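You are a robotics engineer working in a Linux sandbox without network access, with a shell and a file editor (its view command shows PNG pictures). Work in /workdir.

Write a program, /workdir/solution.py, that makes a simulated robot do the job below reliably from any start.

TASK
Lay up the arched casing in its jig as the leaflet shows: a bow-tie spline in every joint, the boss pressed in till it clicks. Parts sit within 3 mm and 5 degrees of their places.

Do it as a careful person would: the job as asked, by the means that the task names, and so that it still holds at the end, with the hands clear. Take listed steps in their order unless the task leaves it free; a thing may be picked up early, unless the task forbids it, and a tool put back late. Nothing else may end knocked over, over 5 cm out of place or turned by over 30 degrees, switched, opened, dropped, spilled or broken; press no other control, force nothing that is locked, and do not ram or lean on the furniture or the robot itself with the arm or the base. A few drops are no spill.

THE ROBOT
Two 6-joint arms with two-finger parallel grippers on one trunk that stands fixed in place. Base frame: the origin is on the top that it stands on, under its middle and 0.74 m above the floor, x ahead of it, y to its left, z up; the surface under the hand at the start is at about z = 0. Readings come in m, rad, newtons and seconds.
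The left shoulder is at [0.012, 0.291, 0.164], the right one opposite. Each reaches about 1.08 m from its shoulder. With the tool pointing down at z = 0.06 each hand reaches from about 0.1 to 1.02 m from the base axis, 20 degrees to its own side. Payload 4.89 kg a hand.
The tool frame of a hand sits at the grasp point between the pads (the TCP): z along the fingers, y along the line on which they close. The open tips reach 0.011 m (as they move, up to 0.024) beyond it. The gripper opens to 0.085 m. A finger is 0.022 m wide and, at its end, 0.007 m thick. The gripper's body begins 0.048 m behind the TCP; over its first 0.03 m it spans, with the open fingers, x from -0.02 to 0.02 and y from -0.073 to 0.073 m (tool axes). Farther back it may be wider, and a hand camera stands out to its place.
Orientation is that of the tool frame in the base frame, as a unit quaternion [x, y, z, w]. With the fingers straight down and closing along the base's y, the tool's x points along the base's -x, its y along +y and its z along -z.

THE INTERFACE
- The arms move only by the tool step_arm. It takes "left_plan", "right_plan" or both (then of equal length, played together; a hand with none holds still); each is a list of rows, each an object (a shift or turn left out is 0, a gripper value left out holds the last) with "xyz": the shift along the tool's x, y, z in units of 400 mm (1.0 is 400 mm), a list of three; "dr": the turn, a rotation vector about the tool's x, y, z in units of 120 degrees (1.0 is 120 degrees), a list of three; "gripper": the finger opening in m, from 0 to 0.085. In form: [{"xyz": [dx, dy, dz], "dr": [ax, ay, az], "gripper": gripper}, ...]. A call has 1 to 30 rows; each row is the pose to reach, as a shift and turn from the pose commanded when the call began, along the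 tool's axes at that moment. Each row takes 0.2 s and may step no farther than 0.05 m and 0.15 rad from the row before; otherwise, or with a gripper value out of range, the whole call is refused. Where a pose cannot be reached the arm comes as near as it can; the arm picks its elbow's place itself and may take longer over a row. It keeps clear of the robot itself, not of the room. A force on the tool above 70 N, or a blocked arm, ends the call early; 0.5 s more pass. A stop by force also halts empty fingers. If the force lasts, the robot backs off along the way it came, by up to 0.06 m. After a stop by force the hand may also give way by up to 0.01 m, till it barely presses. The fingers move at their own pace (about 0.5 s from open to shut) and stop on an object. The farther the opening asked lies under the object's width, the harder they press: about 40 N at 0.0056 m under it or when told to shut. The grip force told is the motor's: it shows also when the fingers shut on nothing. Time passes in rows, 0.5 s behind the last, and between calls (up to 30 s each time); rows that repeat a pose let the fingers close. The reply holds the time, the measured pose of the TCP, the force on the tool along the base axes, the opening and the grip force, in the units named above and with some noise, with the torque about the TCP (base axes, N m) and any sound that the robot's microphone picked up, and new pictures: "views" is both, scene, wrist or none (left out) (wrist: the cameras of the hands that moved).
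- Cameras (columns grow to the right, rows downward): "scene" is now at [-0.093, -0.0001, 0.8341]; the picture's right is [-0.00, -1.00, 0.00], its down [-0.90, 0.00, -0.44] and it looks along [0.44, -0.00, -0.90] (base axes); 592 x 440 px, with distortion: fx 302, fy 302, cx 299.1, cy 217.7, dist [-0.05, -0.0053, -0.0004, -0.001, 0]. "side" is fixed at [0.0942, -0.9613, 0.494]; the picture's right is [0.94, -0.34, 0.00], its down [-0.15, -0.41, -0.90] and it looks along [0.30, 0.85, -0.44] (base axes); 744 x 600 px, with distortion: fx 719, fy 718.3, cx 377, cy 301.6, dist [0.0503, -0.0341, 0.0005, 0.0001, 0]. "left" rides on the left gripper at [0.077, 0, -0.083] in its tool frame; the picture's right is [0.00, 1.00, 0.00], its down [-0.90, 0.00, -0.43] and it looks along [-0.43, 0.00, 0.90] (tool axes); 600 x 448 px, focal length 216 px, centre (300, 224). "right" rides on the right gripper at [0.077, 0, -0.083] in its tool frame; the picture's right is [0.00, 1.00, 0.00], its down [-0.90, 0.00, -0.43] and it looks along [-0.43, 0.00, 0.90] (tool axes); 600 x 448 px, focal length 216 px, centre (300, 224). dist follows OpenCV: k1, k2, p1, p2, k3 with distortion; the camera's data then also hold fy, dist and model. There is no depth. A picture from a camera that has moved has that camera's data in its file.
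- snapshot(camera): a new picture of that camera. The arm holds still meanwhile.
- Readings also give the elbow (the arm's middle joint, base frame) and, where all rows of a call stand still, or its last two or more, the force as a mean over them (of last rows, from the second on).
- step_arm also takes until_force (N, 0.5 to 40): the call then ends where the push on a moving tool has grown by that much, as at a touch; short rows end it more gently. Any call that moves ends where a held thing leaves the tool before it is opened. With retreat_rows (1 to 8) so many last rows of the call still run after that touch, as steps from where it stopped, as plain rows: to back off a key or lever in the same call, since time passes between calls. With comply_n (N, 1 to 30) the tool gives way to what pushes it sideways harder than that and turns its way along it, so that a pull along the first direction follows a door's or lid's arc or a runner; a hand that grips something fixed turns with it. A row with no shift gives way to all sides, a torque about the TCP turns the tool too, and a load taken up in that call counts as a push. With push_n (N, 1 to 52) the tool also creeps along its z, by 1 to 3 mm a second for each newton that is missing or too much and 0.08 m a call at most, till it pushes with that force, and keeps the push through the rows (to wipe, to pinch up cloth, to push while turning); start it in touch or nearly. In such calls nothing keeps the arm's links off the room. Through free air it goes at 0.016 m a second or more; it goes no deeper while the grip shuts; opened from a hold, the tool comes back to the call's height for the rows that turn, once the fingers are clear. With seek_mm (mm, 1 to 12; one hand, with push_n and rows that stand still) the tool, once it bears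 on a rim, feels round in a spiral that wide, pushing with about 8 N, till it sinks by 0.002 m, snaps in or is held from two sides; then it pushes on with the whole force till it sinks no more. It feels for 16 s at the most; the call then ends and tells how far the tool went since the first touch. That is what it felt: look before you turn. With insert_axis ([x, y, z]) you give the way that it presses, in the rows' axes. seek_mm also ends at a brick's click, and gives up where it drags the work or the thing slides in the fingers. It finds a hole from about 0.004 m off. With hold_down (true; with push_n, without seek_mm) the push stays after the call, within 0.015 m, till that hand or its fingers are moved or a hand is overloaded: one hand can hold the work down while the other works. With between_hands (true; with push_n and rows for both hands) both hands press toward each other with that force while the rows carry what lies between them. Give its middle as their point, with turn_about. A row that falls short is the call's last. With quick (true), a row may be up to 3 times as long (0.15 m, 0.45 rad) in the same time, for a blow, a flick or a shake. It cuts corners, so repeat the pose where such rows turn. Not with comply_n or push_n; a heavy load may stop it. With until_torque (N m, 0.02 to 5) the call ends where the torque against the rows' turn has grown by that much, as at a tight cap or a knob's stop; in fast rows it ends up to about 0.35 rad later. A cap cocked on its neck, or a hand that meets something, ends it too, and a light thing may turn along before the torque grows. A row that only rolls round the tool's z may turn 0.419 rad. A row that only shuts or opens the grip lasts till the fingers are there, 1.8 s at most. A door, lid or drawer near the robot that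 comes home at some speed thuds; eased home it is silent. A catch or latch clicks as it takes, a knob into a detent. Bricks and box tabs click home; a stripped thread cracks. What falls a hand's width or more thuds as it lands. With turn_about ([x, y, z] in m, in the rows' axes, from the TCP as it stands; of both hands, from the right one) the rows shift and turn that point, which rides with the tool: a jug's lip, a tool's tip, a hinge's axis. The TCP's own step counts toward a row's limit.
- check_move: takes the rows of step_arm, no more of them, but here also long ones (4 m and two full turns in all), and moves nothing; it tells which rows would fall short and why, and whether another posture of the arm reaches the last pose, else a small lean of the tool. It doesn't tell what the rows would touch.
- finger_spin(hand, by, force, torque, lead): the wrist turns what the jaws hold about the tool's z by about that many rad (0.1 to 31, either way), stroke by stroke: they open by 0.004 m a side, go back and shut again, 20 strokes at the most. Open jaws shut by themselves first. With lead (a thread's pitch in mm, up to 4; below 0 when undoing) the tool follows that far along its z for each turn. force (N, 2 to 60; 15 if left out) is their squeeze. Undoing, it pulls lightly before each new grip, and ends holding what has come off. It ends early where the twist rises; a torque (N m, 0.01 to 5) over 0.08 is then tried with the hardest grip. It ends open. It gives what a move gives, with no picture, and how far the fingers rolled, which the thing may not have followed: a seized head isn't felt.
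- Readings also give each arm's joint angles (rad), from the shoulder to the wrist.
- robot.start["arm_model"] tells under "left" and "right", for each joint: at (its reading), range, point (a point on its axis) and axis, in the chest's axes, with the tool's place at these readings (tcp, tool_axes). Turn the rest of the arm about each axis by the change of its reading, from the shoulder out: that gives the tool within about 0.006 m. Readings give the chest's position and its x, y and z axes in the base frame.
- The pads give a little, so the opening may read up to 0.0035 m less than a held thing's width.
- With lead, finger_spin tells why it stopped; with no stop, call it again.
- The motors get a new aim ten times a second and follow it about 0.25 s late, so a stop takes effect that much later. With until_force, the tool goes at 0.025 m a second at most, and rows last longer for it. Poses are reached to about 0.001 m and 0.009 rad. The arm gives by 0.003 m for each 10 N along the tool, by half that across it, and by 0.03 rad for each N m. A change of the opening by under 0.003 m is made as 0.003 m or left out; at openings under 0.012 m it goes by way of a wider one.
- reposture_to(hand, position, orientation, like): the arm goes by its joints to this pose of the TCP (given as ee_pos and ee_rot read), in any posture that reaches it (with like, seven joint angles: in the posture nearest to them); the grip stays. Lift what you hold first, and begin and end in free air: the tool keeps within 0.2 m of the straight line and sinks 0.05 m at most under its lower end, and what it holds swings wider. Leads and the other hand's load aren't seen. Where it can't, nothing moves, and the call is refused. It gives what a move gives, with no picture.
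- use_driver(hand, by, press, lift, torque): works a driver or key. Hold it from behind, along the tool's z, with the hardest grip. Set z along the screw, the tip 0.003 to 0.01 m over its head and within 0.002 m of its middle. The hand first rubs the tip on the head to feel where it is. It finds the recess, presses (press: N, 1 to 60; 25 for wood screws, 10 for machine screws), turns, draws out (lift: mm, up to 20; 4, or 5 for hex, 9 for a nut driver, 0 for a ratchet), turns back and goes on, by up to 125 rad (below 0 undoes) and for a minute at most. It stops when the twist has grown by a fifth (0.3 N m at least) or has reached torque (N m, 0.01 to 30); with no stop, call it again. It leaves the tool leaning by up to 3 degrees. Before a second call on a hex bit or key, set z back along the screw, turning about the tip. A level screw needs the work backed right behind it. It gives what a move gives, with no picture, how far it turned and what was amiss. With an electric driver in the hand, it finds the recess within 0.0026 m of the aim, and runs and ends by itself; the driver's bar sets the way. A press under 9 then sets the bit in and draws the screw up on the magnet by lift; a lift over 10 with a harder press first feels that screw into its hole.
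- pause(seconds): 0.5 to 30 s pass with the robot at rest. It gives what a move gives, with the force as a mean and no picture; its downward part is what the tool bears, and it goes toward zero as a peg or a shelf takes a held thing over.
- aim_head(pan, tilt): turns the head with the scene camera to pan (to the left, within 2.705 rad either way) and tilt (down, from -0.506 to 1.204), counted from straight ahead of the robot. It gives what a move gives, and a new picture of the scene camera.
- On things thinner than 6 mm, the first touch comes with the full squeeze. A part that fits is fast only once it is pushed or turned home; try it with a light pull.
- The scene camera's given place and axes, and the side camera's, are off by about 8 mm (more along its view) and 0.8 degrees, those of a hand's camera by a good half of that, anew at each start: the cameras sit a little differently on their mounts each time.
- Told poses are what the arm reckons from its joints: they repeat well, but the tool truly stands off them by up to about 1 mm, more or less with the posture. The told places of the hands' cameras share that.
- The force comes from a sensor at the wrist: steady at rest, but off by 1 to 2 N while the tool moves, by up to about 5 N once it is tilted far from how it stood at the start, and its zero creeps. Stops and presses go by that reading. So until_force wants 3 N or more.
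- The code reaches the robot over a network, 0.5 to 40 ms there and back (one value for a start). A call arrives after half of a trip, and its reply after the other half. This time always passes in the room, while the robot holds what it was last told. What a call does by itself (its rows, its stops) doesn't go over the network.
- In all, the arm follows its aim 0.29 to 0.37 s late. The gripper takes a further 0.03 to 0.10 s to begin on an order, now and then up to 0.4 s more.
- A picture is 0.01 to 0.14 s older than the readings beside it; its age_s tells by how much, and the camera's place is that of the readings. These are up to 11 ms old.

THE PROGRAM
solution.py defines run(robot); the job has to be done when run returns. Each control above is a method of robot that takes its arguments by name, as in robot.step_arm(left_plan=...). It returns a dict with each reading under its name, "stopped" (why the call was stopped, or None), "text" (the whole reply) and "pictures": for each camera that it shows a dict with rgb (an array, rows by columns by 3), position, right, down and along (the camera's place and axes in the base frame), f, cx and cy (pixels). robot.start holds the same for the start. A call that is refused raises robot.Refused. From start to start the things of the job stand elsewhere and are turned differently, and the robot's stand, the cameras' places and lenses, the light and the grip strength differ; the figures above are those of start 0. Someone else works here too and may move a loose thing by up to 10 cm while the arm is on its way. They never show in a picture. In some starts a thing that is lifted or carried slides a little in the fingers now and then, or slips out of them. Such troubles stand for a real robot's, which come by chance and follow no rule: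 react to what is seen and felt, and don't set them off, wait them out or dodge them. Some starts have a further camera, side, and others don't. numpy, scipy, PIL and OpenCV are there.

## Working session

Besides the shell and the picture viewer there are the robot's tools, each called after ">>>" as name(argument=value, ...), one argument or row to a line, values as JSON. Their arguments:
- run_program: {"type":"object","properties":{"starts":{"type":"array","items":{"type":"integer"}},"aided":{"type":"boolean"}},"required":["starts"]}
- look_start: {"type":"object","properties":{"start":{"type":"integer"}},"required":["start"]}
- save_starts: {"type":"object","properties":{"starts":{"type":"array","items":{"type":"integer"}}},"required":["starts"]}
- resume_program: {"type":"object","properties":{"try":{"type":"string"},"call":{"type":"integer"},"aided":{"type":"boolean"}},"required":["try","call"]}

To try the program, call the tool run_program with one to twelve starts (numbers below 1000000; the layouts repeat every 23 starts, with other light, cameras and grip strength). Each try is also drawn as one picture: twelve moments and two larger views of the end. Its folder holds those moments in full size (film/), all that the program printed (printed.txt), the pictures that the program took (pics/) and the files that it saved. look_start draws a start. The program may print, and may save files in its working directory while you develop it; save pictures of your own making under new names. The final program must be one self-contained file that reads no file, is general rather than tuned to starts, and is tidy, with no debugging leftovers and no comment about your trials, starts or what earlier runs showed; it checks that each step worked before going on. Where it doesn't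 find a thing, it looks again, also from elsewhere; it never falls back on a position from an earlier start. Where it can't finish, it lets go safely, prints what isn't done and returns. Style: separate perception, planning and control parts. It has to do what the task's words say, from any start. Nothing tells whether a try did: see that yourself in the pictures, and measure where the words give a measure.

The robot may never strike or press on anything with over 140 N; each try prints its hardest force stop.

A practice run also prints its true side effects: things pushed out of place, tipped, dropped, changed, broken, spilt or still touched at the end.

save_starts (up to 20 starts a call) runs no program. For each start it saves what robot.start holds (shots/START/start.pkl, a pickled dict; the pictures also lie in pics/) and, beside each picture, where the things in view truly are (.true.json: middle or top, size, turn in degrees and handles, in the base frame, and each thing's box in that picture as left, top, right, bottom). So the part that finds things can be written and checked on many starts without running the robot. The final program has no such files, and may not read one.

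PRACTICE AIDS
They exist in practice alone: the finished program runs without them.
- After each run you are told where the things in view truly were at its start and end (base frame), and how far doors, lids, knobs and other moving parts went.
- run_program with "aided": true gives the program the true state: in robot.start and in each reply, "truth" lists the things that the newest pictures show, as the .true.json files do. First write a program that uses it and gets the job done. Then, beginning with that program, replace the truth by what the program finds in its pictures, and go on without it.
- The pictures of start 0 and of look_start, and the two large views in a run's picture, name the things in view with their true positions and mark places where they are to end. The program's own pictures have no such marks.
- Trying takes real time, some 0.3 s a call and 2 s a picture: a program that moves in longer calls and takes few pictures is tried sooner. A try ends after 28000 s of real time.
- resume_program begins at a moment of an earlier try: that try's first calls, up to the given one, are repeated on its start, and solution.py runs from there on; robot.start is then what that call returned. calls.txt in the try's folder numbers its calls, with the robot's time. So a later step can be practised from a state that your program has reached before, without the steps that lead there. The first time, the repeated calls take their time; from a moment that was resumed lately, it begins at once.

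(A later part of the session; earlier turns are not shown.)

```bash
cd /workdir && cat src/30_vision.py
```

```text
# ======================================================================================================
# Perception: pictures, edge fits, the search for things, and the map of the table
# ======================================================================================================

GAMMA = 2.2


class View:
    """One picture, with where its camera was and which pixels the robot covers."""

    def __init__(self, picture, mount, blocks):
        rgb = np.ascontiguousarray(picture["rgb"])
        self.focal = np.array([picture["f"], picture.get("fy") or picture["f"]], float)
        self.centre = np.array([picture["cx"], picture["cy"]]) - 0.5
        if picture.get("dist") is not None:
            lens = np.vstack([np.c_[np.diag(self.focal), self.centre], UP])
            rgb = cv2.undistort(rgb, lens, np.array(picture["dist"], float))
        axes = Rotation.from_matrix(np.stack([picture["right"], picture["down"], picture["along"]], 1))
        self.told = rigid(picture["position"], axes.as_rotvec())
        self.pose = self.told @ mount
        self.size = np.array(rgb.shape[1::-1])
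        self.light = (rgb.astype(np.float32) + 10) ** GAMMA
        self.colour = np.log(cv2.GaussianBlur(rgb.astype(np.float32), (0, 0), 0.8) + 5)
        self.warmth = self.colour[..., 0] - self.colour[..., 2]
        robot = self.outline(blocks)
        robot[:2], robot[-2:], robot[:, :2], robot[:, -2:] = 1, 1, 1, 1
        self.covered = grown(robot, 2)

    @property
    def eye(self):
        return self.pose[:3, 3]

    def to_pixels(self, in_camera):
        return self.centre + self.focal * in_camera[..., :2] / np.maximum(in_camera[..., 2:], 1e-3)

    def project(self, points):
        return self.to_pixels(apply(inv(self.pose), points))

    def on_plane(self, pixels, z):
        """Where the rays through these pixels meet the level plane at z (far away if they do not)."""
        rays = np.c_[(pixels - self.centre) / self.focal, np.ones(len(pixels))] @ self.pose[:3, :3].T
        return self.eye + rays * (z - self.eye[2]) / np.minimum(rays[:, 2:], -1e-3)

    def sample(self, image, pixels, outside):
        at = np.round(np.clip(pixels, -1, self.size)).astype(int)
        inside = ((at >= 0) & (at < self.size)).all(-1)
        return np.where(inside, image[at[..., 1] * inside, at[..., 0] * inside], outside)

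    def resample(self, image, points):
        """What an image of this view shows at a grid of points in the room."""
        return cv2.remap(image.astype(np.float32), self.project(points).astype(np.float32), None, cv2.INTER_LINEAR)

    def outline(self, blocks):
        """The mask of the pixels that these convex blocks cover."""
        mask, near = np.zeros(self.size[::-1], np.uint8), 0.02
        for corners in blocks:
            corners = apply(inv(self.pose), corners)
            front, behind = corners[corners[:, 2] > near], corners[corners[:, 2] <= near, None]
            if len(front):
                cuts = front + (behind - front) * (front[:, 2:] - near) / (front[:, 2:] - behind[..., 2:])
                fill(mask, self.to_pixels(np.vstack([front, cuts.reshape(-1, 3)])), 1)
        return mask

    def table_warmth(self):
        """The commonest of the bluish colours, or None if there is little blue to be seen."""
        counts, levels = np.histogram(self.warmth[~self.covered & (self.colour[..., 2] > 4)], 40, (-0.8, 0))
        warm = np.median(self.warmth[self.warmth > np.percentile(self.warmth, 90)])
        counts = np.convolve(counts, [1, 2, 1], "same") * (levels[1:] < warm - 0.5)
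        peaks = np.flatnonzero((counts > max(8000, 0.3 * counts.max())) & (counts >= np.roll(counts, -1)))
        return levels[peaks[0]] + 0.01 if len(peaks) else None


Matches = namedtuple("Matches", "points pixels normals strength")


def match_edges(view, shape, in_camera, others, reach):
    """Pair points on a shape's visible edges with the nearest clear edges of the picture."""
    ends = apply(in_camera, shape.edges)
    ahead = (ends[..., 2] > 0.02).all(1)
    ends = view.to_pixels(ends)
    counts = np.minimum(np.round(norm(ends[:, 1] - ends[:, 0], axis=1) / 3.5), 120).astype(int) * ahead
    edge = np.repeat(np.arange(len(counts)), counts)
    share = (np.arange(len(edge)) - np.repeat(np.cumsum(counts) - counts, counts) + 0.7) / (counts[edge] + 0.4)
    points = shape.edges[edge, 0] + share[:, None] * (shape.edges[edge, 1] - shape.edges[edge, 0])
    pixels = view.to_pixels(apply(in_camera, points))
    seen = ~view.sample(view.covered, pixels, True)
    for other, other_in_camera in [(shape, in_camera)] + [(o.shape, inv(view.pose) @ o.pose) for o in others]:
        back = inv(other_in_camera)
        seen[seen] = ~other.hides(apply(back @ in_camera, points[seen]), back[:3, 3])
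    points, pixels, along = points[seen], pixels[seen], unit(ends[edge[seen], 1] - ends[edge[seen], 0])
    normals = along[:, ::-1] * [-1, 1]
    if not len(points):
        return Matches(points, pixels, normals, np.zeros(0))

    offsets, stretch = np.arange(-reach - 1, reach + 1.1, 0.5), np.arange(-1.5, 1.6)
    grid = (pixels[:, None, None] + normals[:, None, None] * offsets[:, None, None]
            + along[:, None, None] * stretch[:, None]).astype(np.float32).reshape(len(points), -1, 2)
    light = cv2.remap(view.light, grid, None, cv2.INTER_CUBIC, borderMode=cv2.BORDER_REPLICATE)
    light = np.maximum(light.reshape(len(points), len(offsets), -1, 3).mean(2), 100)
    # Blur acts on linear light, so an edge is placed in that; how clear it is shows better in compressed tones.
    slope, contrast = (norm(tones[:, 2:] - tones[:, :-2], axis=2) for tones in (light, 10 * light ** (0.5 / GAMMA)))
    before, here, after, contrast = slope[:, :-2], slope[:, 1:-1], slope[:, 2:], contrast[:, 1:-1]
    merit = contrast * ((here >= after) & (here > before)) * np.exp(-2 * (offsets[2:-2] / reach) ** 2)
    best = np.arange(len(points)), merit.argmax(1)
    bend = np.minimum(before[best] - 2 * here[best] + after[best], -1e-6)
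    found = offsets[2:-2][best[1]] + np.clip(0.25 * (before[best] - after[best]) / bend, -0.5, 0.5)
    strength = np.clip((contrast[best] - 1) / 4, 0, 1) * (merit[best] > 0)
    return Matches(points, pixels + normals * found[:, None], normals, strength)


def fit_edges(sights, arrange, spread, reaches):
    """Find the parameters that lay shapes' edges on the edges in pictures.

    sights: (view, shape, things that may hide it); arrange(x) gives each shape's pose in its camera's frame;
    spread: how far from zero each parameter is expected to be. Returns them and the share of edges confirmed.
    """
    spread, x = np.array(spread, float), np.zeros(len(spread))
    for reach in reaches:
        matches = [match_edges(view, shape, pose, others, reach)
                   for (view, shape, others), pose in zip(sights, arrange(x * spread))]
        strength = np.concatenate([m.strength for m in matches])
        if len(strength) < 12:
            return x * spread, 0.0

        def misses(at):
            return np.concatenate([((view.to_pixels(apply(pose, m.points)) - m.pixels) * m.normals).sum(1)
                                   for (view, _, _), pose, m in zip(sights, arrange(at * spread), matches)])

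        miss, step = misses(x), np.zeros(len(x))
        slopes = np.stack([misses(x + nudge) - miss for nudge in 0.01 * np.eye(len(x))], 1) / 0.01
        for tolerance in np.geomspace(reach / 2, reach / 5, 6):
            weighted = slopes.T * strength / (1 + ((miss + slopes @ step) / tolerance) ** 2)
            step = -np.linalg.solve(weighted @ slopes + np.eye(len(x)), weighted @ miss + x)
        x = x + step
    return x * spread, float(np.mean(strength * np.exp(-(2 * misses(x) / reaches[-1]) ** 2)))


FREE_SPREAD = [0.003, 0.003, 0.003, 0.08, 0.08, 0.08]


def level_spread(shift, turn):
    return [shift, shift, 1e-4, 1e-4, 1e-4, turn]


def search_reaches(view, point, slack):
    """Narrowing search distances in pixels, for edges near a point that may be off by slack."""
    pixel = apply(inv(view.pose), point[None])[0, 2] / view.focal[0]
    finest = np.clip(0.0013 / pixel, 2, 3.5)
    reaches = np.geomspace(np.clip(slack / pixel, finest + 0.5, 16), finest, 3 + int(slack > 0.003))
    return np.r_[reaches, finest]


def fit_group(views, group, others, pivot, spread, slack):
    """The common move of some things that fits some pictures best, and the share of their edges confirmed.

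    The spread is that of shifts along and turns about the axes of the pivot, which is a pose.
    """
    def move(x):
        return pivot @ rigid(x[:3], x[3:]) @ inv(pivot)

    pairs = list(itertools.product(views, group))
    sights = [(view, thing.shape, [other for other in group + others if other is not thing]) for view, thing in pairs]
    x, support = fit_edges(sights, lambda x: [inv(view.pose) @ move(x) @ thing.pose for view, thing in pairs],
                           spread, search_reaches(views[0], pivot[:3, 3], slack))
    return move(x), support


def fit_thing(views, thing, others, spread, slack, axes=np.eye(4)):
    """The pose near a thing's assumed one that fits some pictures best, and the share of its edges confirmed."""
    move, support = fit_group(views, [thing], others, moved(axes, thing.middle - axes[:3, 3]), spread, slack)
    return move @ thing.pose, support


def grown(mask, pixels):
    """A mask widened by some pixels, or narrowed if they are negative."""
    change = cv2.dilate if pixels > 0 else cv2.erode
    return change(mask.astype(np.uint8), np.ones((2 * abs(pixels) + 1,) * 2, np.uint8)) > 0


def yaws_of(shape, rest):
    """The yaws to try for a shape that lies in one of its ways."""
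    return np.arange(0, 2 * np.pi / (len(shape.turns) if rest is shape.rests[0] else 1) - 0.01, 7.5 * DEG)


def plane_grid(low, high, cell, z):
    return np.stack(np.meshgrid(np.arange(low[0], high[0], cell), np.arange(low[1], high[1], cell), [z]), -1)[:, :, 0]


def silhouette_guesses(view, signed, blob, shape, rests, cell, floor=0.0):
    """Poses whose silhouettes match a blob in a map of thing (+1), ground (-1) and unknown (0), best first.

    The map and the silhouettes are compared on the level plane through the thing's middle.
    """
    height = floor + shape.centre[2]
    patch = view.on_plane(np.argwhere(blob)[:, ::-1], height)[:, :2]
    low, high = patch.min(0) - shape.radius - 0.02, patch.max(0) + shape.radius + 0.02
    window = view.resample(signed, plane_grid(low, high, cell, height))
    guesses = []
    for rest in rests:
        scored = []
        for yaw in yaws_of(shape, rest):
            thing = Thing(shape, flat(z=floor, yaw=yaw) @ rest)
            thing.pose = moved(thing.pose, np.r_[(low + high) / 2 - thing.middle[:2], 0])
            shadows = [view.on_plane(view.project(corners), height)[:, :2] / cell for corners in thing.blocks]
            corner = np.vstack(shadows).min(0) - 4
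            size = np.ceil(np.vstack(shadows).max(0) + 5 - corner).astype(int)[::-1]
            if (size >= window.shape).any():
                continue
            inside = np.zeros(size, np.uint8)
            for shadow in shadows:
                fill(inside, shadow - corner, 1)
            ring, inside = grown(inside, 3) & (inside == 0), grown(inside, -1)
            template = (inside / inside.sum() - ring / ring.sum()).astype(np.float32) / 2
            _, score, _, best = cv2.minMaxLoc(cv2.matchTemplate(window, template, cv2.TM_CCORR))
            scored.append((score, moved(thing.pose, np.r_[low + (best - corner) * cell, 0])))
        guesses += peaks_of(scored)
    return sorted(guesses, key=lambda guess: -guess[0])


def peaks_of(scored):
    """Of scored guesses that go round in yaw, those that beat their neighbours."""
    scores = np.array([score for score, _ in scored])
    peaks = (scores >= np.roll(scores, 1)) & (scores >= np.roll(scores, -1))
    return [guess for guess, peak in zip(scored, peaks) if peak]


def outline_guesses(view, known, centre, shape, floor):
    """Scored poses near a point at which a shape's top edges lie on edges that the known things do not explain.

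    Directions are compared as complex numbers with the angle doubled, so that it does not matter which side is darker.
    """
    cell, half = 0.001, 0.1 + shape.radius
    explained = view.covered.astype(np.uint8)
    for thing in known:
        ends = np.clip(view.project(apply(thing.pose, thing.shape.edges)), -5000, 5000)
        cv2.polylines(explained, np.round(ends).astype(np.int32), False, 1, 2)
    edges = shape.edges[shape.edges[..., 2].min(1) > shape.high[2] - 0.009]
    grid = plane_grid(centre - half, centre + half, cell, floor + edges[..., 2].mean())
    down, right = np.gradient(view.resample(view.colour, grid), axis=(0, 1))
    field = ((right + 1j * down) ** 2).sum(2)
    field *= (view.resample(1 - explained, grid) > 0.5) / (np.abs(field) + 0.03 ** 2)
    field = cv2.GaussianBlur(np.dstack([field.real, field.imag]).astype(np.float32), (0, 0), 1.2)

    ends = edges[..., 0] + 1j * edges[..., 1]
    ends = ends[np.abs(ends[:, 1] - ends[:, 0]) > cell]
    strokes = [np.linspace(a, b, int(abs(b - a) / cell)) for a, b in ends]
    points = np.concatenate(strokes)
    normals = np.repeat(-np.exp(2j * np.angle(ends[:, 1] - ends[:, 0])), [len(stroke) for stroke in strokes])
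    middle, scored = int(np.abs(points).max() / cell) + 1, []
    for yaw in yaws_of(shape, shape.rests[0]):
        at, values = points * np.exp(1j * yaw) / cell + middle * (1 + 1j), normals * np.exp(2j * yaw) / len(points)
        template = np.zeros((2 * middle + 1, 2 * middle + 1, 2), np.float32)
        np.add.at(template, tuple(np.round([at.imag, at.real]).astype(int)), np.c_[values.real, values.imag])
        _, score, _, best = cv2.minMaxLoc(cv2.matchTemplate(field, template, cv2.TM_CCORR))
        scored.append((score, flat(*(centre[:2] - half + (np.array(best) + middle) * cell), floor, yaw)))
    return peaks_of(scored)


def silhouette_check(view, signed, thing):
    """Of a thing's silhouette: the share that can be judged, the share of that which is ground,
    and the share of its surroundings into which it might go on (wood, or hidden by the robot or the frame)."""
    outline = view.outline(thing.blocks)
    within, ring = signed[grown(outline, -1)], grown(outline, 4) & ~grown(outline, 1)
    if not within.any():
        return 0.0, 0.0, 0.0
    corners = view.project(thing.corners)
    in_frame = min(1.0, outline.sum() / cv2.contourArea(cv2.convexHull(corners.astype(np.float32))) + 0.15)
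    clutter = np.mean((signed[ring] > 0) + 0.5 * view.covered[ring])
    return in_frame * np.mean(within != 0), np.mean(within[within != 0] < 0), clutter


def blobs_of(mask, least):
    """The connected regions of a mask, largest first."""
    count, labels, stats, _ = cv2.connectedComponentsWithStats(
        cv2.morphologyEx(mask.astype(np.uint8), cv2.MORPH_OPEN, np.ones((3, 3), np.uint8)))
    return [labels == k for k in 1 + np.argsort(-stats[1:, cv2.CC_STAT_AREA]) if stats[k, cv2.CC_STAT_AREA] >= least]


def find_table(view, table_warmth):
    """The corners of the blue table top."""
    blue = blobs_of((view.warmth < table_warmth + 0.12) & ~view.covered & (view.colour[..., 2] > 3.6), 1500)
    if not blue:
        return None
    points = view.on_plane(np.argwhere(np.any(blue, 0))[::7, ::-1], 0)[:, :2]
    return cv2.boxPoints(cv2.minAreaRect(points[norm(points, axis=1) < 1.1].astype(np.float32)))


def find_jig(view, table_warmth, table):
    """The jig, as the plate-sized patch of wood on the table, the way round that its recess fits."""
    on_table = view.outline([at_height(table, 0)]) > 0
    signed = np.clip((view.warmth - table_warmth - 0.5) / 0.15, -1, 1) * ~view.covered
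    fits = []
    for blob in blobs_of((signed > 0) & on_table, 2500)[:2]:
        for score, pose in silhouette_guesses(view, signed, blob, JIG, JIG.rests, 0.005)[:2]:
            if score > 0.6:
                fits.append(fit_thing([view], Thing(JIG, pose), [], [0.02, 0.02, 0.01, 0.01, 0.01, 0.1], 0.03))
    if not fits:
        return None
    pose = max(fits, key=lambda fit: fit[1])[0]
    origin, aside = view.on_plane(view.project(apply(pose, np.array([[0, 0, JIG_TOP], [0.1, 0, JIG_TOP]]))), JIG_TOP)
    return Thing(JIG, flat(*origin[:2], 0, np.arctan2(*(aside - origin)[1::-1])))


def find_leaflet(view, table_warmth, table):
    """The leaflet, as the pale leaning board whose lower borders stand against the blue of the table."""
    excess = view.warmth - table_warmth
    pale = (np.abs(excess - 0.35) < 0.2) & (view.colour[..., 1] > np.median(view.colour[..., 1]))
    signed = cv2.GaussianBlur((pale.astype(np.float32) - (excess < 0.13)) * ~view.covered, (0, 0), 1.5)

    def border(inset):
        slope = unit(LEAFLET.corners[1] - LEAFLET.corners[0])
        foot = [np.array([x, 0, 0]) + inset * slope for x in np.linspace(-0.19, 0.19, 16)]
        return np.array(foot + [np.array([side * (0.21 - inset), 0, 0]) + up * slope
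                                for side in (-1, 1) for up in np.linspace(0.02, 0.14, 8)])

    def score(places):
        poses = np.array([flat(x, y, 0, yaw) for x, y, yaw in places])
        inside, outside = (view.sample(signed, view.project(apply(poses, border(inset))), 0) for inset in (0.01, -0.01))
        return (inside - outside).mean(1) / 2

    (near, right), (far, left) = table.min(0), table.max(0)
    places = np.array(list(itertools.product(np.arange(near, far, 0.012), np.arange(right + 0.2, left - 0.2, 0.02),
                                             np.arange(-110, -69, 5) * DEG)))
    for step in ((0.004, 0.006, 1.5 * DEG), (0.0015, 0.002, 0.5 * DEG)):
        places = places[score(places).argmax()] + np.array(list(itertools.product(range(-4, 5), repeat=3))) * step
    x, y, yaw = places[score(places).argmax()]
    return Thing(LEAFLET, flat(x, y, 0, yaw)) if score(places).max() > 0.4 else None


def calibrate(views, mount, jig, jig_spread, reaches):
    """How a camera sits on its mount, and where the jig is, from pictures of the jig."""
    def results(x):
        return mount @ rigid(x[:3], x[3:6]), jig.pose @ flat(x[6], x[7], 0, x[8])

    def arrange(x):
        seat, pose = results(x)
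        return [inv(view.told @ seat) @ pose for view in views]

    spread = [0.006] * 3 + [0.01] * 3 + [jig_spread, jig_spread, 2 * jig_spread]
    x, support = fit_edges([(view, JIG, []) for view in views], arrange, spread, reaches)
    return *results(x), support


def measure_hold(view, tool, shape, hold, width):
    """How a carried part sits in the fingers, as the tool's pose in its frame; None if it cannot be made out."""
    closing = tool[:3, 1]
    down = unit(closing * closing[2] - UP)
    axes = np.eye(4)
    axes[:3, :3] = np.c_[np.cross(closing, down), closing, down]
    pads = tool @ flat(z=tip_reach(width) - 0.008)

    def fit(sag, swing, spread, slack):
        guess = moved(pads @ rigid(turn=(0, swing, 0)) @ inv(pads) @ tool @ inv(hold), sag * down)
        pose, support = fit_thing([view], Thing(shape, guess), [], spread, slack, axes)
        return support, inv(pose) @ tool

    steady = fit(0, 0, [0.0004, 0.0002, 0.0004, 0.003, 0.005, 0.005], 0.0015)
    sagged = [fit(sag, 0, [0.0003, 0.0002, 0.002, 0.003, 0.005, 0.005], 0.002) for sag in (0.002, 0.005, 0.008)]
    swung = [fit(sag, swing, [0.002, 0.0003, 0.002, 0.005, 0.06, 0.02], 0.003)
             for sag in (0, 0.004) for swing in (0, 0.12, -0.12, 0.25, -0.25)]
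    doubts = [0] + [0.05] * len(sagged) + [0.3] * len(swung)
    (support, found), _ = max(zip([steady] + sagged + swung, doubts), key=lambda pair: pair[0][0] - pair[1])
    return found if support > 0.35 else None
```

```bash
cd /workdir && cat src/40_world.py
```

```text
CLOSE_VIEW = 0.25


def in_good_sight(eye, points):
    """Whether points on the table are near enough, and seen steeply enough, to tell parts apart."""
    rays = eye - points
    return (norm(rays, axis=-1) < 0.5) & (unit(rays)[..., 2] > 0.55)


def footprint_distance(thing, points):
    """How far points are from a thing's bounding box, seen from above."""
    local = apply(inv(thing.pose), points * [1, 1, 0] + thing.middle * UP)
    return norm(local - np.clip(local, thing.shape.low, thing.shape.high), axis=1)


class World:
    """What is known of the table: the jig, the leaflet, the parts, and where parts may still hide.

    loose: the parts that are not seated; strays: wood that was seen but not recognised; upset: the shapes
    of which a part may have fallen over; spots: points on the table, with the doubt that a part lies there;
    earlier: the last few views from the hands.
    """

    def __init__(self, table, jig, leaflet):
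        self.table, self.jig, self.leaflet = table, jig, leaflet
        self.slots, self.loose, self.strays, self.upset = make_slots(), [], [], set()
        self.blue, self.earlier = {}, []
        spots = plane_grid(table.min(0), table.max(0), 0.01, 0.0).reshape(-1, 3)
        self.spots = spots[[cv2.pointPolygonTest(table, tuple(spot[:2]), True) > 0.02 for spot in spots]]
        self.doubt = np.ones(len(self.spots))
        self.bare = np.zeros(len(self.spots), bool)

    def place_of(self, slot):
        return self.jig.pose @ slot.pose

    def placed(self):
        return [slot.part for slot in self.slots if slot.part]

    def things(self, without=None):
        return [thing for thing in [self.jig] + self.placed() + self.loose if thing is not without]

    def lacking(self):
        """The shapes of which fewer are known than the job needs."""
        return [shape for shape in PART_SHAPES if sum(part.shape is shape for part in self.loose)
                < sum(slot.shape is shape and not slot.part for slot in self.slots)]

    def rests_of(self, shape):
        return shape.rests if shape in self.upset else shape.rests[:1]

    def same_part(self, part):
        """A part as it is known now, turned like its earlier record; None unless seen there from close by."""
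        for other in self.loose:
            if other.shape is part.shape and other.seen_from < CLOSE_VIEW and norm(other.middle - part.middle) < 0.012:
                other.pose = min((other.pose @ twin for twin in part.shape.twins),
                                 key=lambda pose: norm(turn_between(pose, part.pose)))
                if norm(turn_between(other.pose, part.pose)) < 20 * DEG:
                    return other
        return None

    # ---- parts on the table --------------------------------------------------------------------------

    def signed_map(self, view, camera):
        """Per pixel: +1 for wood on the table, -1 for the bare table, 0 where the bare table cannot show."""
        blue = view.table_warmth()
        if blue is not None:
            self.blue.setdefault(camera, []).append(blue)
        if camera not in self.blue:
            return np.zeros_like(view.warmth)
        fixtures = [corners for thing in [self.jig, self.leaflet] + self.placed() for corners in thing.blocks]
        hidden = view.covered | (view.outline([at_height(self.table, 0)]) == 0) | grown(view.outline(fixtures), 2)
        signed = np.clip((view.warmth - np.median(self.blue[camera]) - 0.25) / 0.1, -1, 1)
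        return (signed * ~hidden).astype(np.float32)

    def unexplained(self, view, signed, slack):
        known = view.outline([corners for part in self.loose for corners in part.blocks])
        return signed * ~grown(known, slack)

    def read_overview(self, view):
        """Renew from a head picture where unknown parts may lie."""
        signed = self.unexplained(view, self.signed_map(view, "scene"), 6)
        wood, blue = (cv2.blur((sign * signed > 0.3).astype(np.float32), (7, 7)) for sign in (1, -1))
        pixels = view.project(self.spots)
        self.bare = view.sample(blue, pixels, 0) > 0.97
        self.doubt = np.where(view.sample(wood, pixels, 0) > 0.1, 10, np.where(self.bare, 0.02, 1.0))
        for thing in self.things() + [self.leaflet]:
            self.doubt[footprint_distance(thing, self.spots) < 0.005] = 0

    def read_close_view(self, view, hand):
        """Follow the known parts in a hand's picture, and add those that are new."""
        signed = self.signed_map(view, hand)
        for part in list(self.loose):
            self._follow(view, signed, part)
        self.strays = []
        waiting = blobs_of(self.unexplained(view, signed, 3) > 0.3, 40)
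        while waiting:
            blob = waiting.pop(0)
            patch = view.on_plane(np.argwhere(blob)[:, ::-1], 0.012)
            extent = np.ptp(patch, axis=0).max()
            if not 0.012 < extent < 0.3 or not in_good_sight(view.eye, patch.mean(0)):
                continue
            part = self._identify(view, signed, blob, [shape for shape in PART_SHAPES if shape.radius < extent])
            if part:
                self.loose = [other for other in self.loose if norm(other.middle - part.middle) > 0.018] + [part]
                waiting += blobs_of(blob & (self.unexplained(view, signed, 3) > 0.3), 60)
            elif np.median(view.warmth[blob]) > np.median(self.blue[hand]) + 0.52:
                self.strays.append(block(cv2.convexHull(patch[:, :2].astype(np.float32))[:, 0], 0, HEAD_TOP))
        seen = view.sample(signed, view.project(self.spots), 0) * in_good_sight(view.eye, self.spots)
        self.bare = (self.bare | (seen < -0.5)) & (seen < 0.5)
        self.doubt[seen < -0.5] *= 0.01
        self.doubt[seen > 0] *= 0.5
        for part in self.loose:
            self.doubt[footprint_distance(part, self.spots) < 0.01] = 0
        self.earlier = self.earlier[-2:] + [view]

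    def _follow(self, view, signed, part):
        """Measure a known part anew if this picture allows it, and forget it if it is no longer there."""
        judged, ground, _ = silhouette_check(view, signed, part)
        distance = norm(part.middle - view.eye)
        in_sight = in_good_sight(view.eye, part.middle)
        against_table = in_sight and judged > 0.6 and not part.raised
        uncovered = view.sample(view.covered, view.project(part.corners), True).mean() < 0.2
        if against_table and distance < max(1.2 * part.seen_from, CLOSE_VIEW):
            self.loose.remove(part)
            alike = [shape for shape in PART_SHAPES if 0.6 < shape.radius / part.shape.radius < 1.6]
            found = self._identify(view, signed, view.outline(part.blocks) > 0, alike, part)
            if found or (judged < 0.85 and ground < 0.15):
                self.loose.append(found or part)
        elif judged > 0.3 and ground > (0.45 if against_table else 0.8):
            self.loose.remove(part)
        elif in_sight and distance < CLOSE_VIEW and uncovered:
            spread = FREE_SPREAD if part.raised else level_spread(0.002, 0.06)
            pose, support = fit_thing([view], part, self.things(part), spread, 0.004)
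            if support > 0.5:
                part.pose, part.seen_from = pose, distance
            elif part.raised and support < 0.35:
                self.loose.remove(part)

    def _identify(self, view, signed, blob, shapes, expected=None):
        """The part on the table that best explains a blob, if any does."""
        signed = self.unexplained(view, signed, 1)
        guesses = [(score, shape, pose) for shape in shapes for rest in self.rests_of(shape)
                   for score, pose in silhouette_guesses(view, signed, blob, shape, [rest], shape.radius / 25)[:4]]
        least = max([0.5] + [score - 0.15 for score, _, _ in guesses])
        parts = [Thing(shape, pose) for score, shape, pose in guesses if score > least]
        found = []
        for part in parts + ([Thing(expected.shape, expected.pose)] if expected else []):
            part.pose, support = fit_thing([view], part, self.things(), level_spread(0.004, 0.12), 0.005)
            part.seen_from = norm(part.middle - view.eye)
            judged, ground, clutter = silhouette_check(view, signed, part)
            mark = support - 2 * ground - 0.5 * clutter - 0.08 * (not part.upright)
            plain = judged > 0.5 if expected else judged > 0.65 and clutter < 0.15 + 3 * part.shape.radius
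            if mark > 0.45 and plain and blob[view.outline(part.blocks) > 0].any():
                found.append((mark, part))
        if any(part.shape in self.upset for _, part in found):
            found = [(mark + self._borne_out(part), part) for mark, part in found]
        return max(found, key=lambda pair: pair[0])[1] if found else None

    def _borne_out(self, part):
        """How well the earlier views agree with a part's pose: from one side, fallen poses can look alike."""
        return sum(fit_thing([view], part, self.things(), level_spread(0.001, 0.05), 0.003)[1]
                   for view in self.earlier if in_good_sight(view.eye, part.middle))

    # ---- parts in and on the jig ---------------------------------------------------------------------

    def reddish_map(self, view):
        """Per pixel: +1 for unknown reddish wood, -1 for the jig, the segments and the table, 0 where it cannot show."""
        plate = (view.outline(self.jig.blocks) > 0) & ~view.covered
        if plate.sum() < 2000:
            return np.zeros_like(view.warmth)
        red, warmth = (hue - np.median(hue[plate]) for hue in (view.colour @ np.float32([1, -2.1, 1]), view.warmth))
        known = [corners for thing in self.things()[1:] + [self.leaflet] if thing.shape is not SEGMENT
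                 for corners in thing.blocks]
        hidden = view.covered | (view.outline([at_height(self.table, 0)]) == 0) | grown(view.outline(known), 1)
        return np.clip(np.minimum((red - 0.12) / 0.04, (warmth + 0.4) / 0.08), -1, 1) * ~hidden

    def find_on_jig(self, views, shape, centre):
        """Look near a point, in pictures from different sides, for a part that lies on the jig or against it."""
        maps = [self.reddish_map(view) for view in views]
        guesses = [guess for view, signed in zip(views, maps) for floor in (0, JIG_TOP, JIG_FLOOR + THICK)
                   for guess in self._guesses_on(floor, view, signed, shape, centre)]
        best, best_mark = None, 0.4
        for _, pose in sorted(guesses, key=lambda guess: -guess[0])[:24]:
            part = Thing(shape, pose)
            for _ in range(2):
                part.pose, support = fit_thing(views, part, self.things(), FREE_SPREAD, 0.004)
            judged, ground, clutter = np.transpose([silhouette_check(*pair, part) for pair in zip(views, maps)])
            doubt = 0.15 if shape is SEGMENT else (ground + 0.5 * clutter).mean() + (judged.min() < 0.2)
            mark = support - doubt - 0.03 * (not part.upright)
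            if mark > best_mark and not self._intrudes(part):
                best, best_mark = part, mark
        if best:
            self.loose.append(best)

    def _guesses_on(self, floor, view, signed, shape, centre):
        """Scored poses for a part that rests on one level: a segment by its edges, the others by their colour."""
        def plausible(points):
            return np.abs(self._levels_under(points) - floor).min() < 0.01

        if shape is SEGMENT:
            return [(score, pose) for score, pose in outline_guesses(view, self.things(), centre, shape, floor)
                    if score > 0.2 and plausible(apply(pose, shape.corners))]
        guesses = []
        for blob in blobs_of(signed > 0.3, 100)[:3]:
            patch = view.on_plane(np.argwhere(blob)[::5, ::-1], floor + shape.centre[2])
            if np.ptp(patch, axis=0).max() < 0.2 and in_good_sight(view.eye, patch.mean(0)) and plausible(patch):
                guesses += silhouette_guesses(view, signed, blob, shape, shape.rests + shape.leans, shape.radius / 20, floor)
        return [(score, pose) for score, pose in guesses if score > 0.4]

    def _intrudes(self, part):
        """Whether a part would take up the room of the jig, or of another part."""
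        corners = apply(inv(self.jig.pose), part.corners)
        inside = np.minimum(corners - JIG.low, JIG.high - corners)[:, :2].min(1) > 0.004
        return ((corners[inside, 2] < JIG_FLOOR - 0.005).any()
                or any(norm(part.middle - other.middle) < 0.012 for other in self.things()))

    def _levels_under(self, points):
        return np.max([(footprint_distance(thing, points) < 0.001) * thing.corners[:, 2].max()
                       for thing in [self.jig] + self.placed()], 0)

    def register(self, view, slot):
        """How far the jig appears moved in this view, judged near a slot by its edges and the parts in it."""
        move, support = fit_group([view], [self.jig] + self.placed(), self.loose, flat(*self.place_of(slot)[:3, 3]),
                                  [0.001, 0.001, 0.0005, 0.0015, 0.0015, 0.003], 0.002)
        return move if support > 0.3 else None

    def goal_for(self, view, slot, carried):
        """Where a part has to go as this view has it: its slot, shifted to suit the parts that it joins."""
        move = self.register(view, slot)
        if move is None:
            return None
        place = move @ self.place_of(slot)
        others = [Thing(thing.shape, move @ thing.pose) for thing in self.things()] + [carried]
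        shifts = []
        for mate in slot.mates:
            guess = Thing(mate.shape, move @ mate.part.pose)
            pose, support = fit_thing([view], guess, others, level_spread(0.0003, 0.004), 0.0015)
            if support > 0.3:
                mate.part.pose = inv(move) @ pose
            joint = blend(slot.pose, mate.pose, 0.7) if slot.shape is SEGMENT else slot.pose
            seen = inv(place) @ move @ mate.part.pose @ inv(mate.pose) @ joint
            shifts.append(seen[:3, 3] - (inv(slot.pose) @ joint)[:3, 3])
        shift = np.mean(shifts, 0) if shifts else np.zeros(3)
        return place @ (along_arch(shift[0]) if slot.shape is SEGMENT else flat(*shift[:2]))

    def inspect(self, view, slot, felt):
        """The part near a slot as this view shows it, or None; and whether it sits there properly.

        felt: the pose at which the hand left it.
        """
        move = self.register(view, slot)
        if move is None:
            return None, False
        others = [Thing(thing.shape, move @ thing.pose) for thing in self.things(slot.part)]
        place = self.place_of(slot)
        slid = [move @ place @ along_arch(by) for by in (0.003, -0.003) if slot.shape is SEGMENT]
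        fits = [fit_thing([view], Thing(slot.shape, guess), others, [0.001, 0.001, 0.0005, 0.01, 0.01, 0.02], 0.003)
                for guess in [move @ place, felt] + slid]
        pose, support = max(fits, key=lambda fit: fit[1] + 0.04 * (fit is fits[0]))
        if support < 0.35:
            return None, False
        part = Thing(slot.shape, inv(move) @ pose, norm(pose[:3, 3] - view.eye))
        askew = turn_between(place, part.pose) * [1, 1, slot.shape is not BOSS]
        return part, norm(part.pose[:3, 3] - place[:3, 3]) < 0.002 and norm(askew) < 3 * DEG
```

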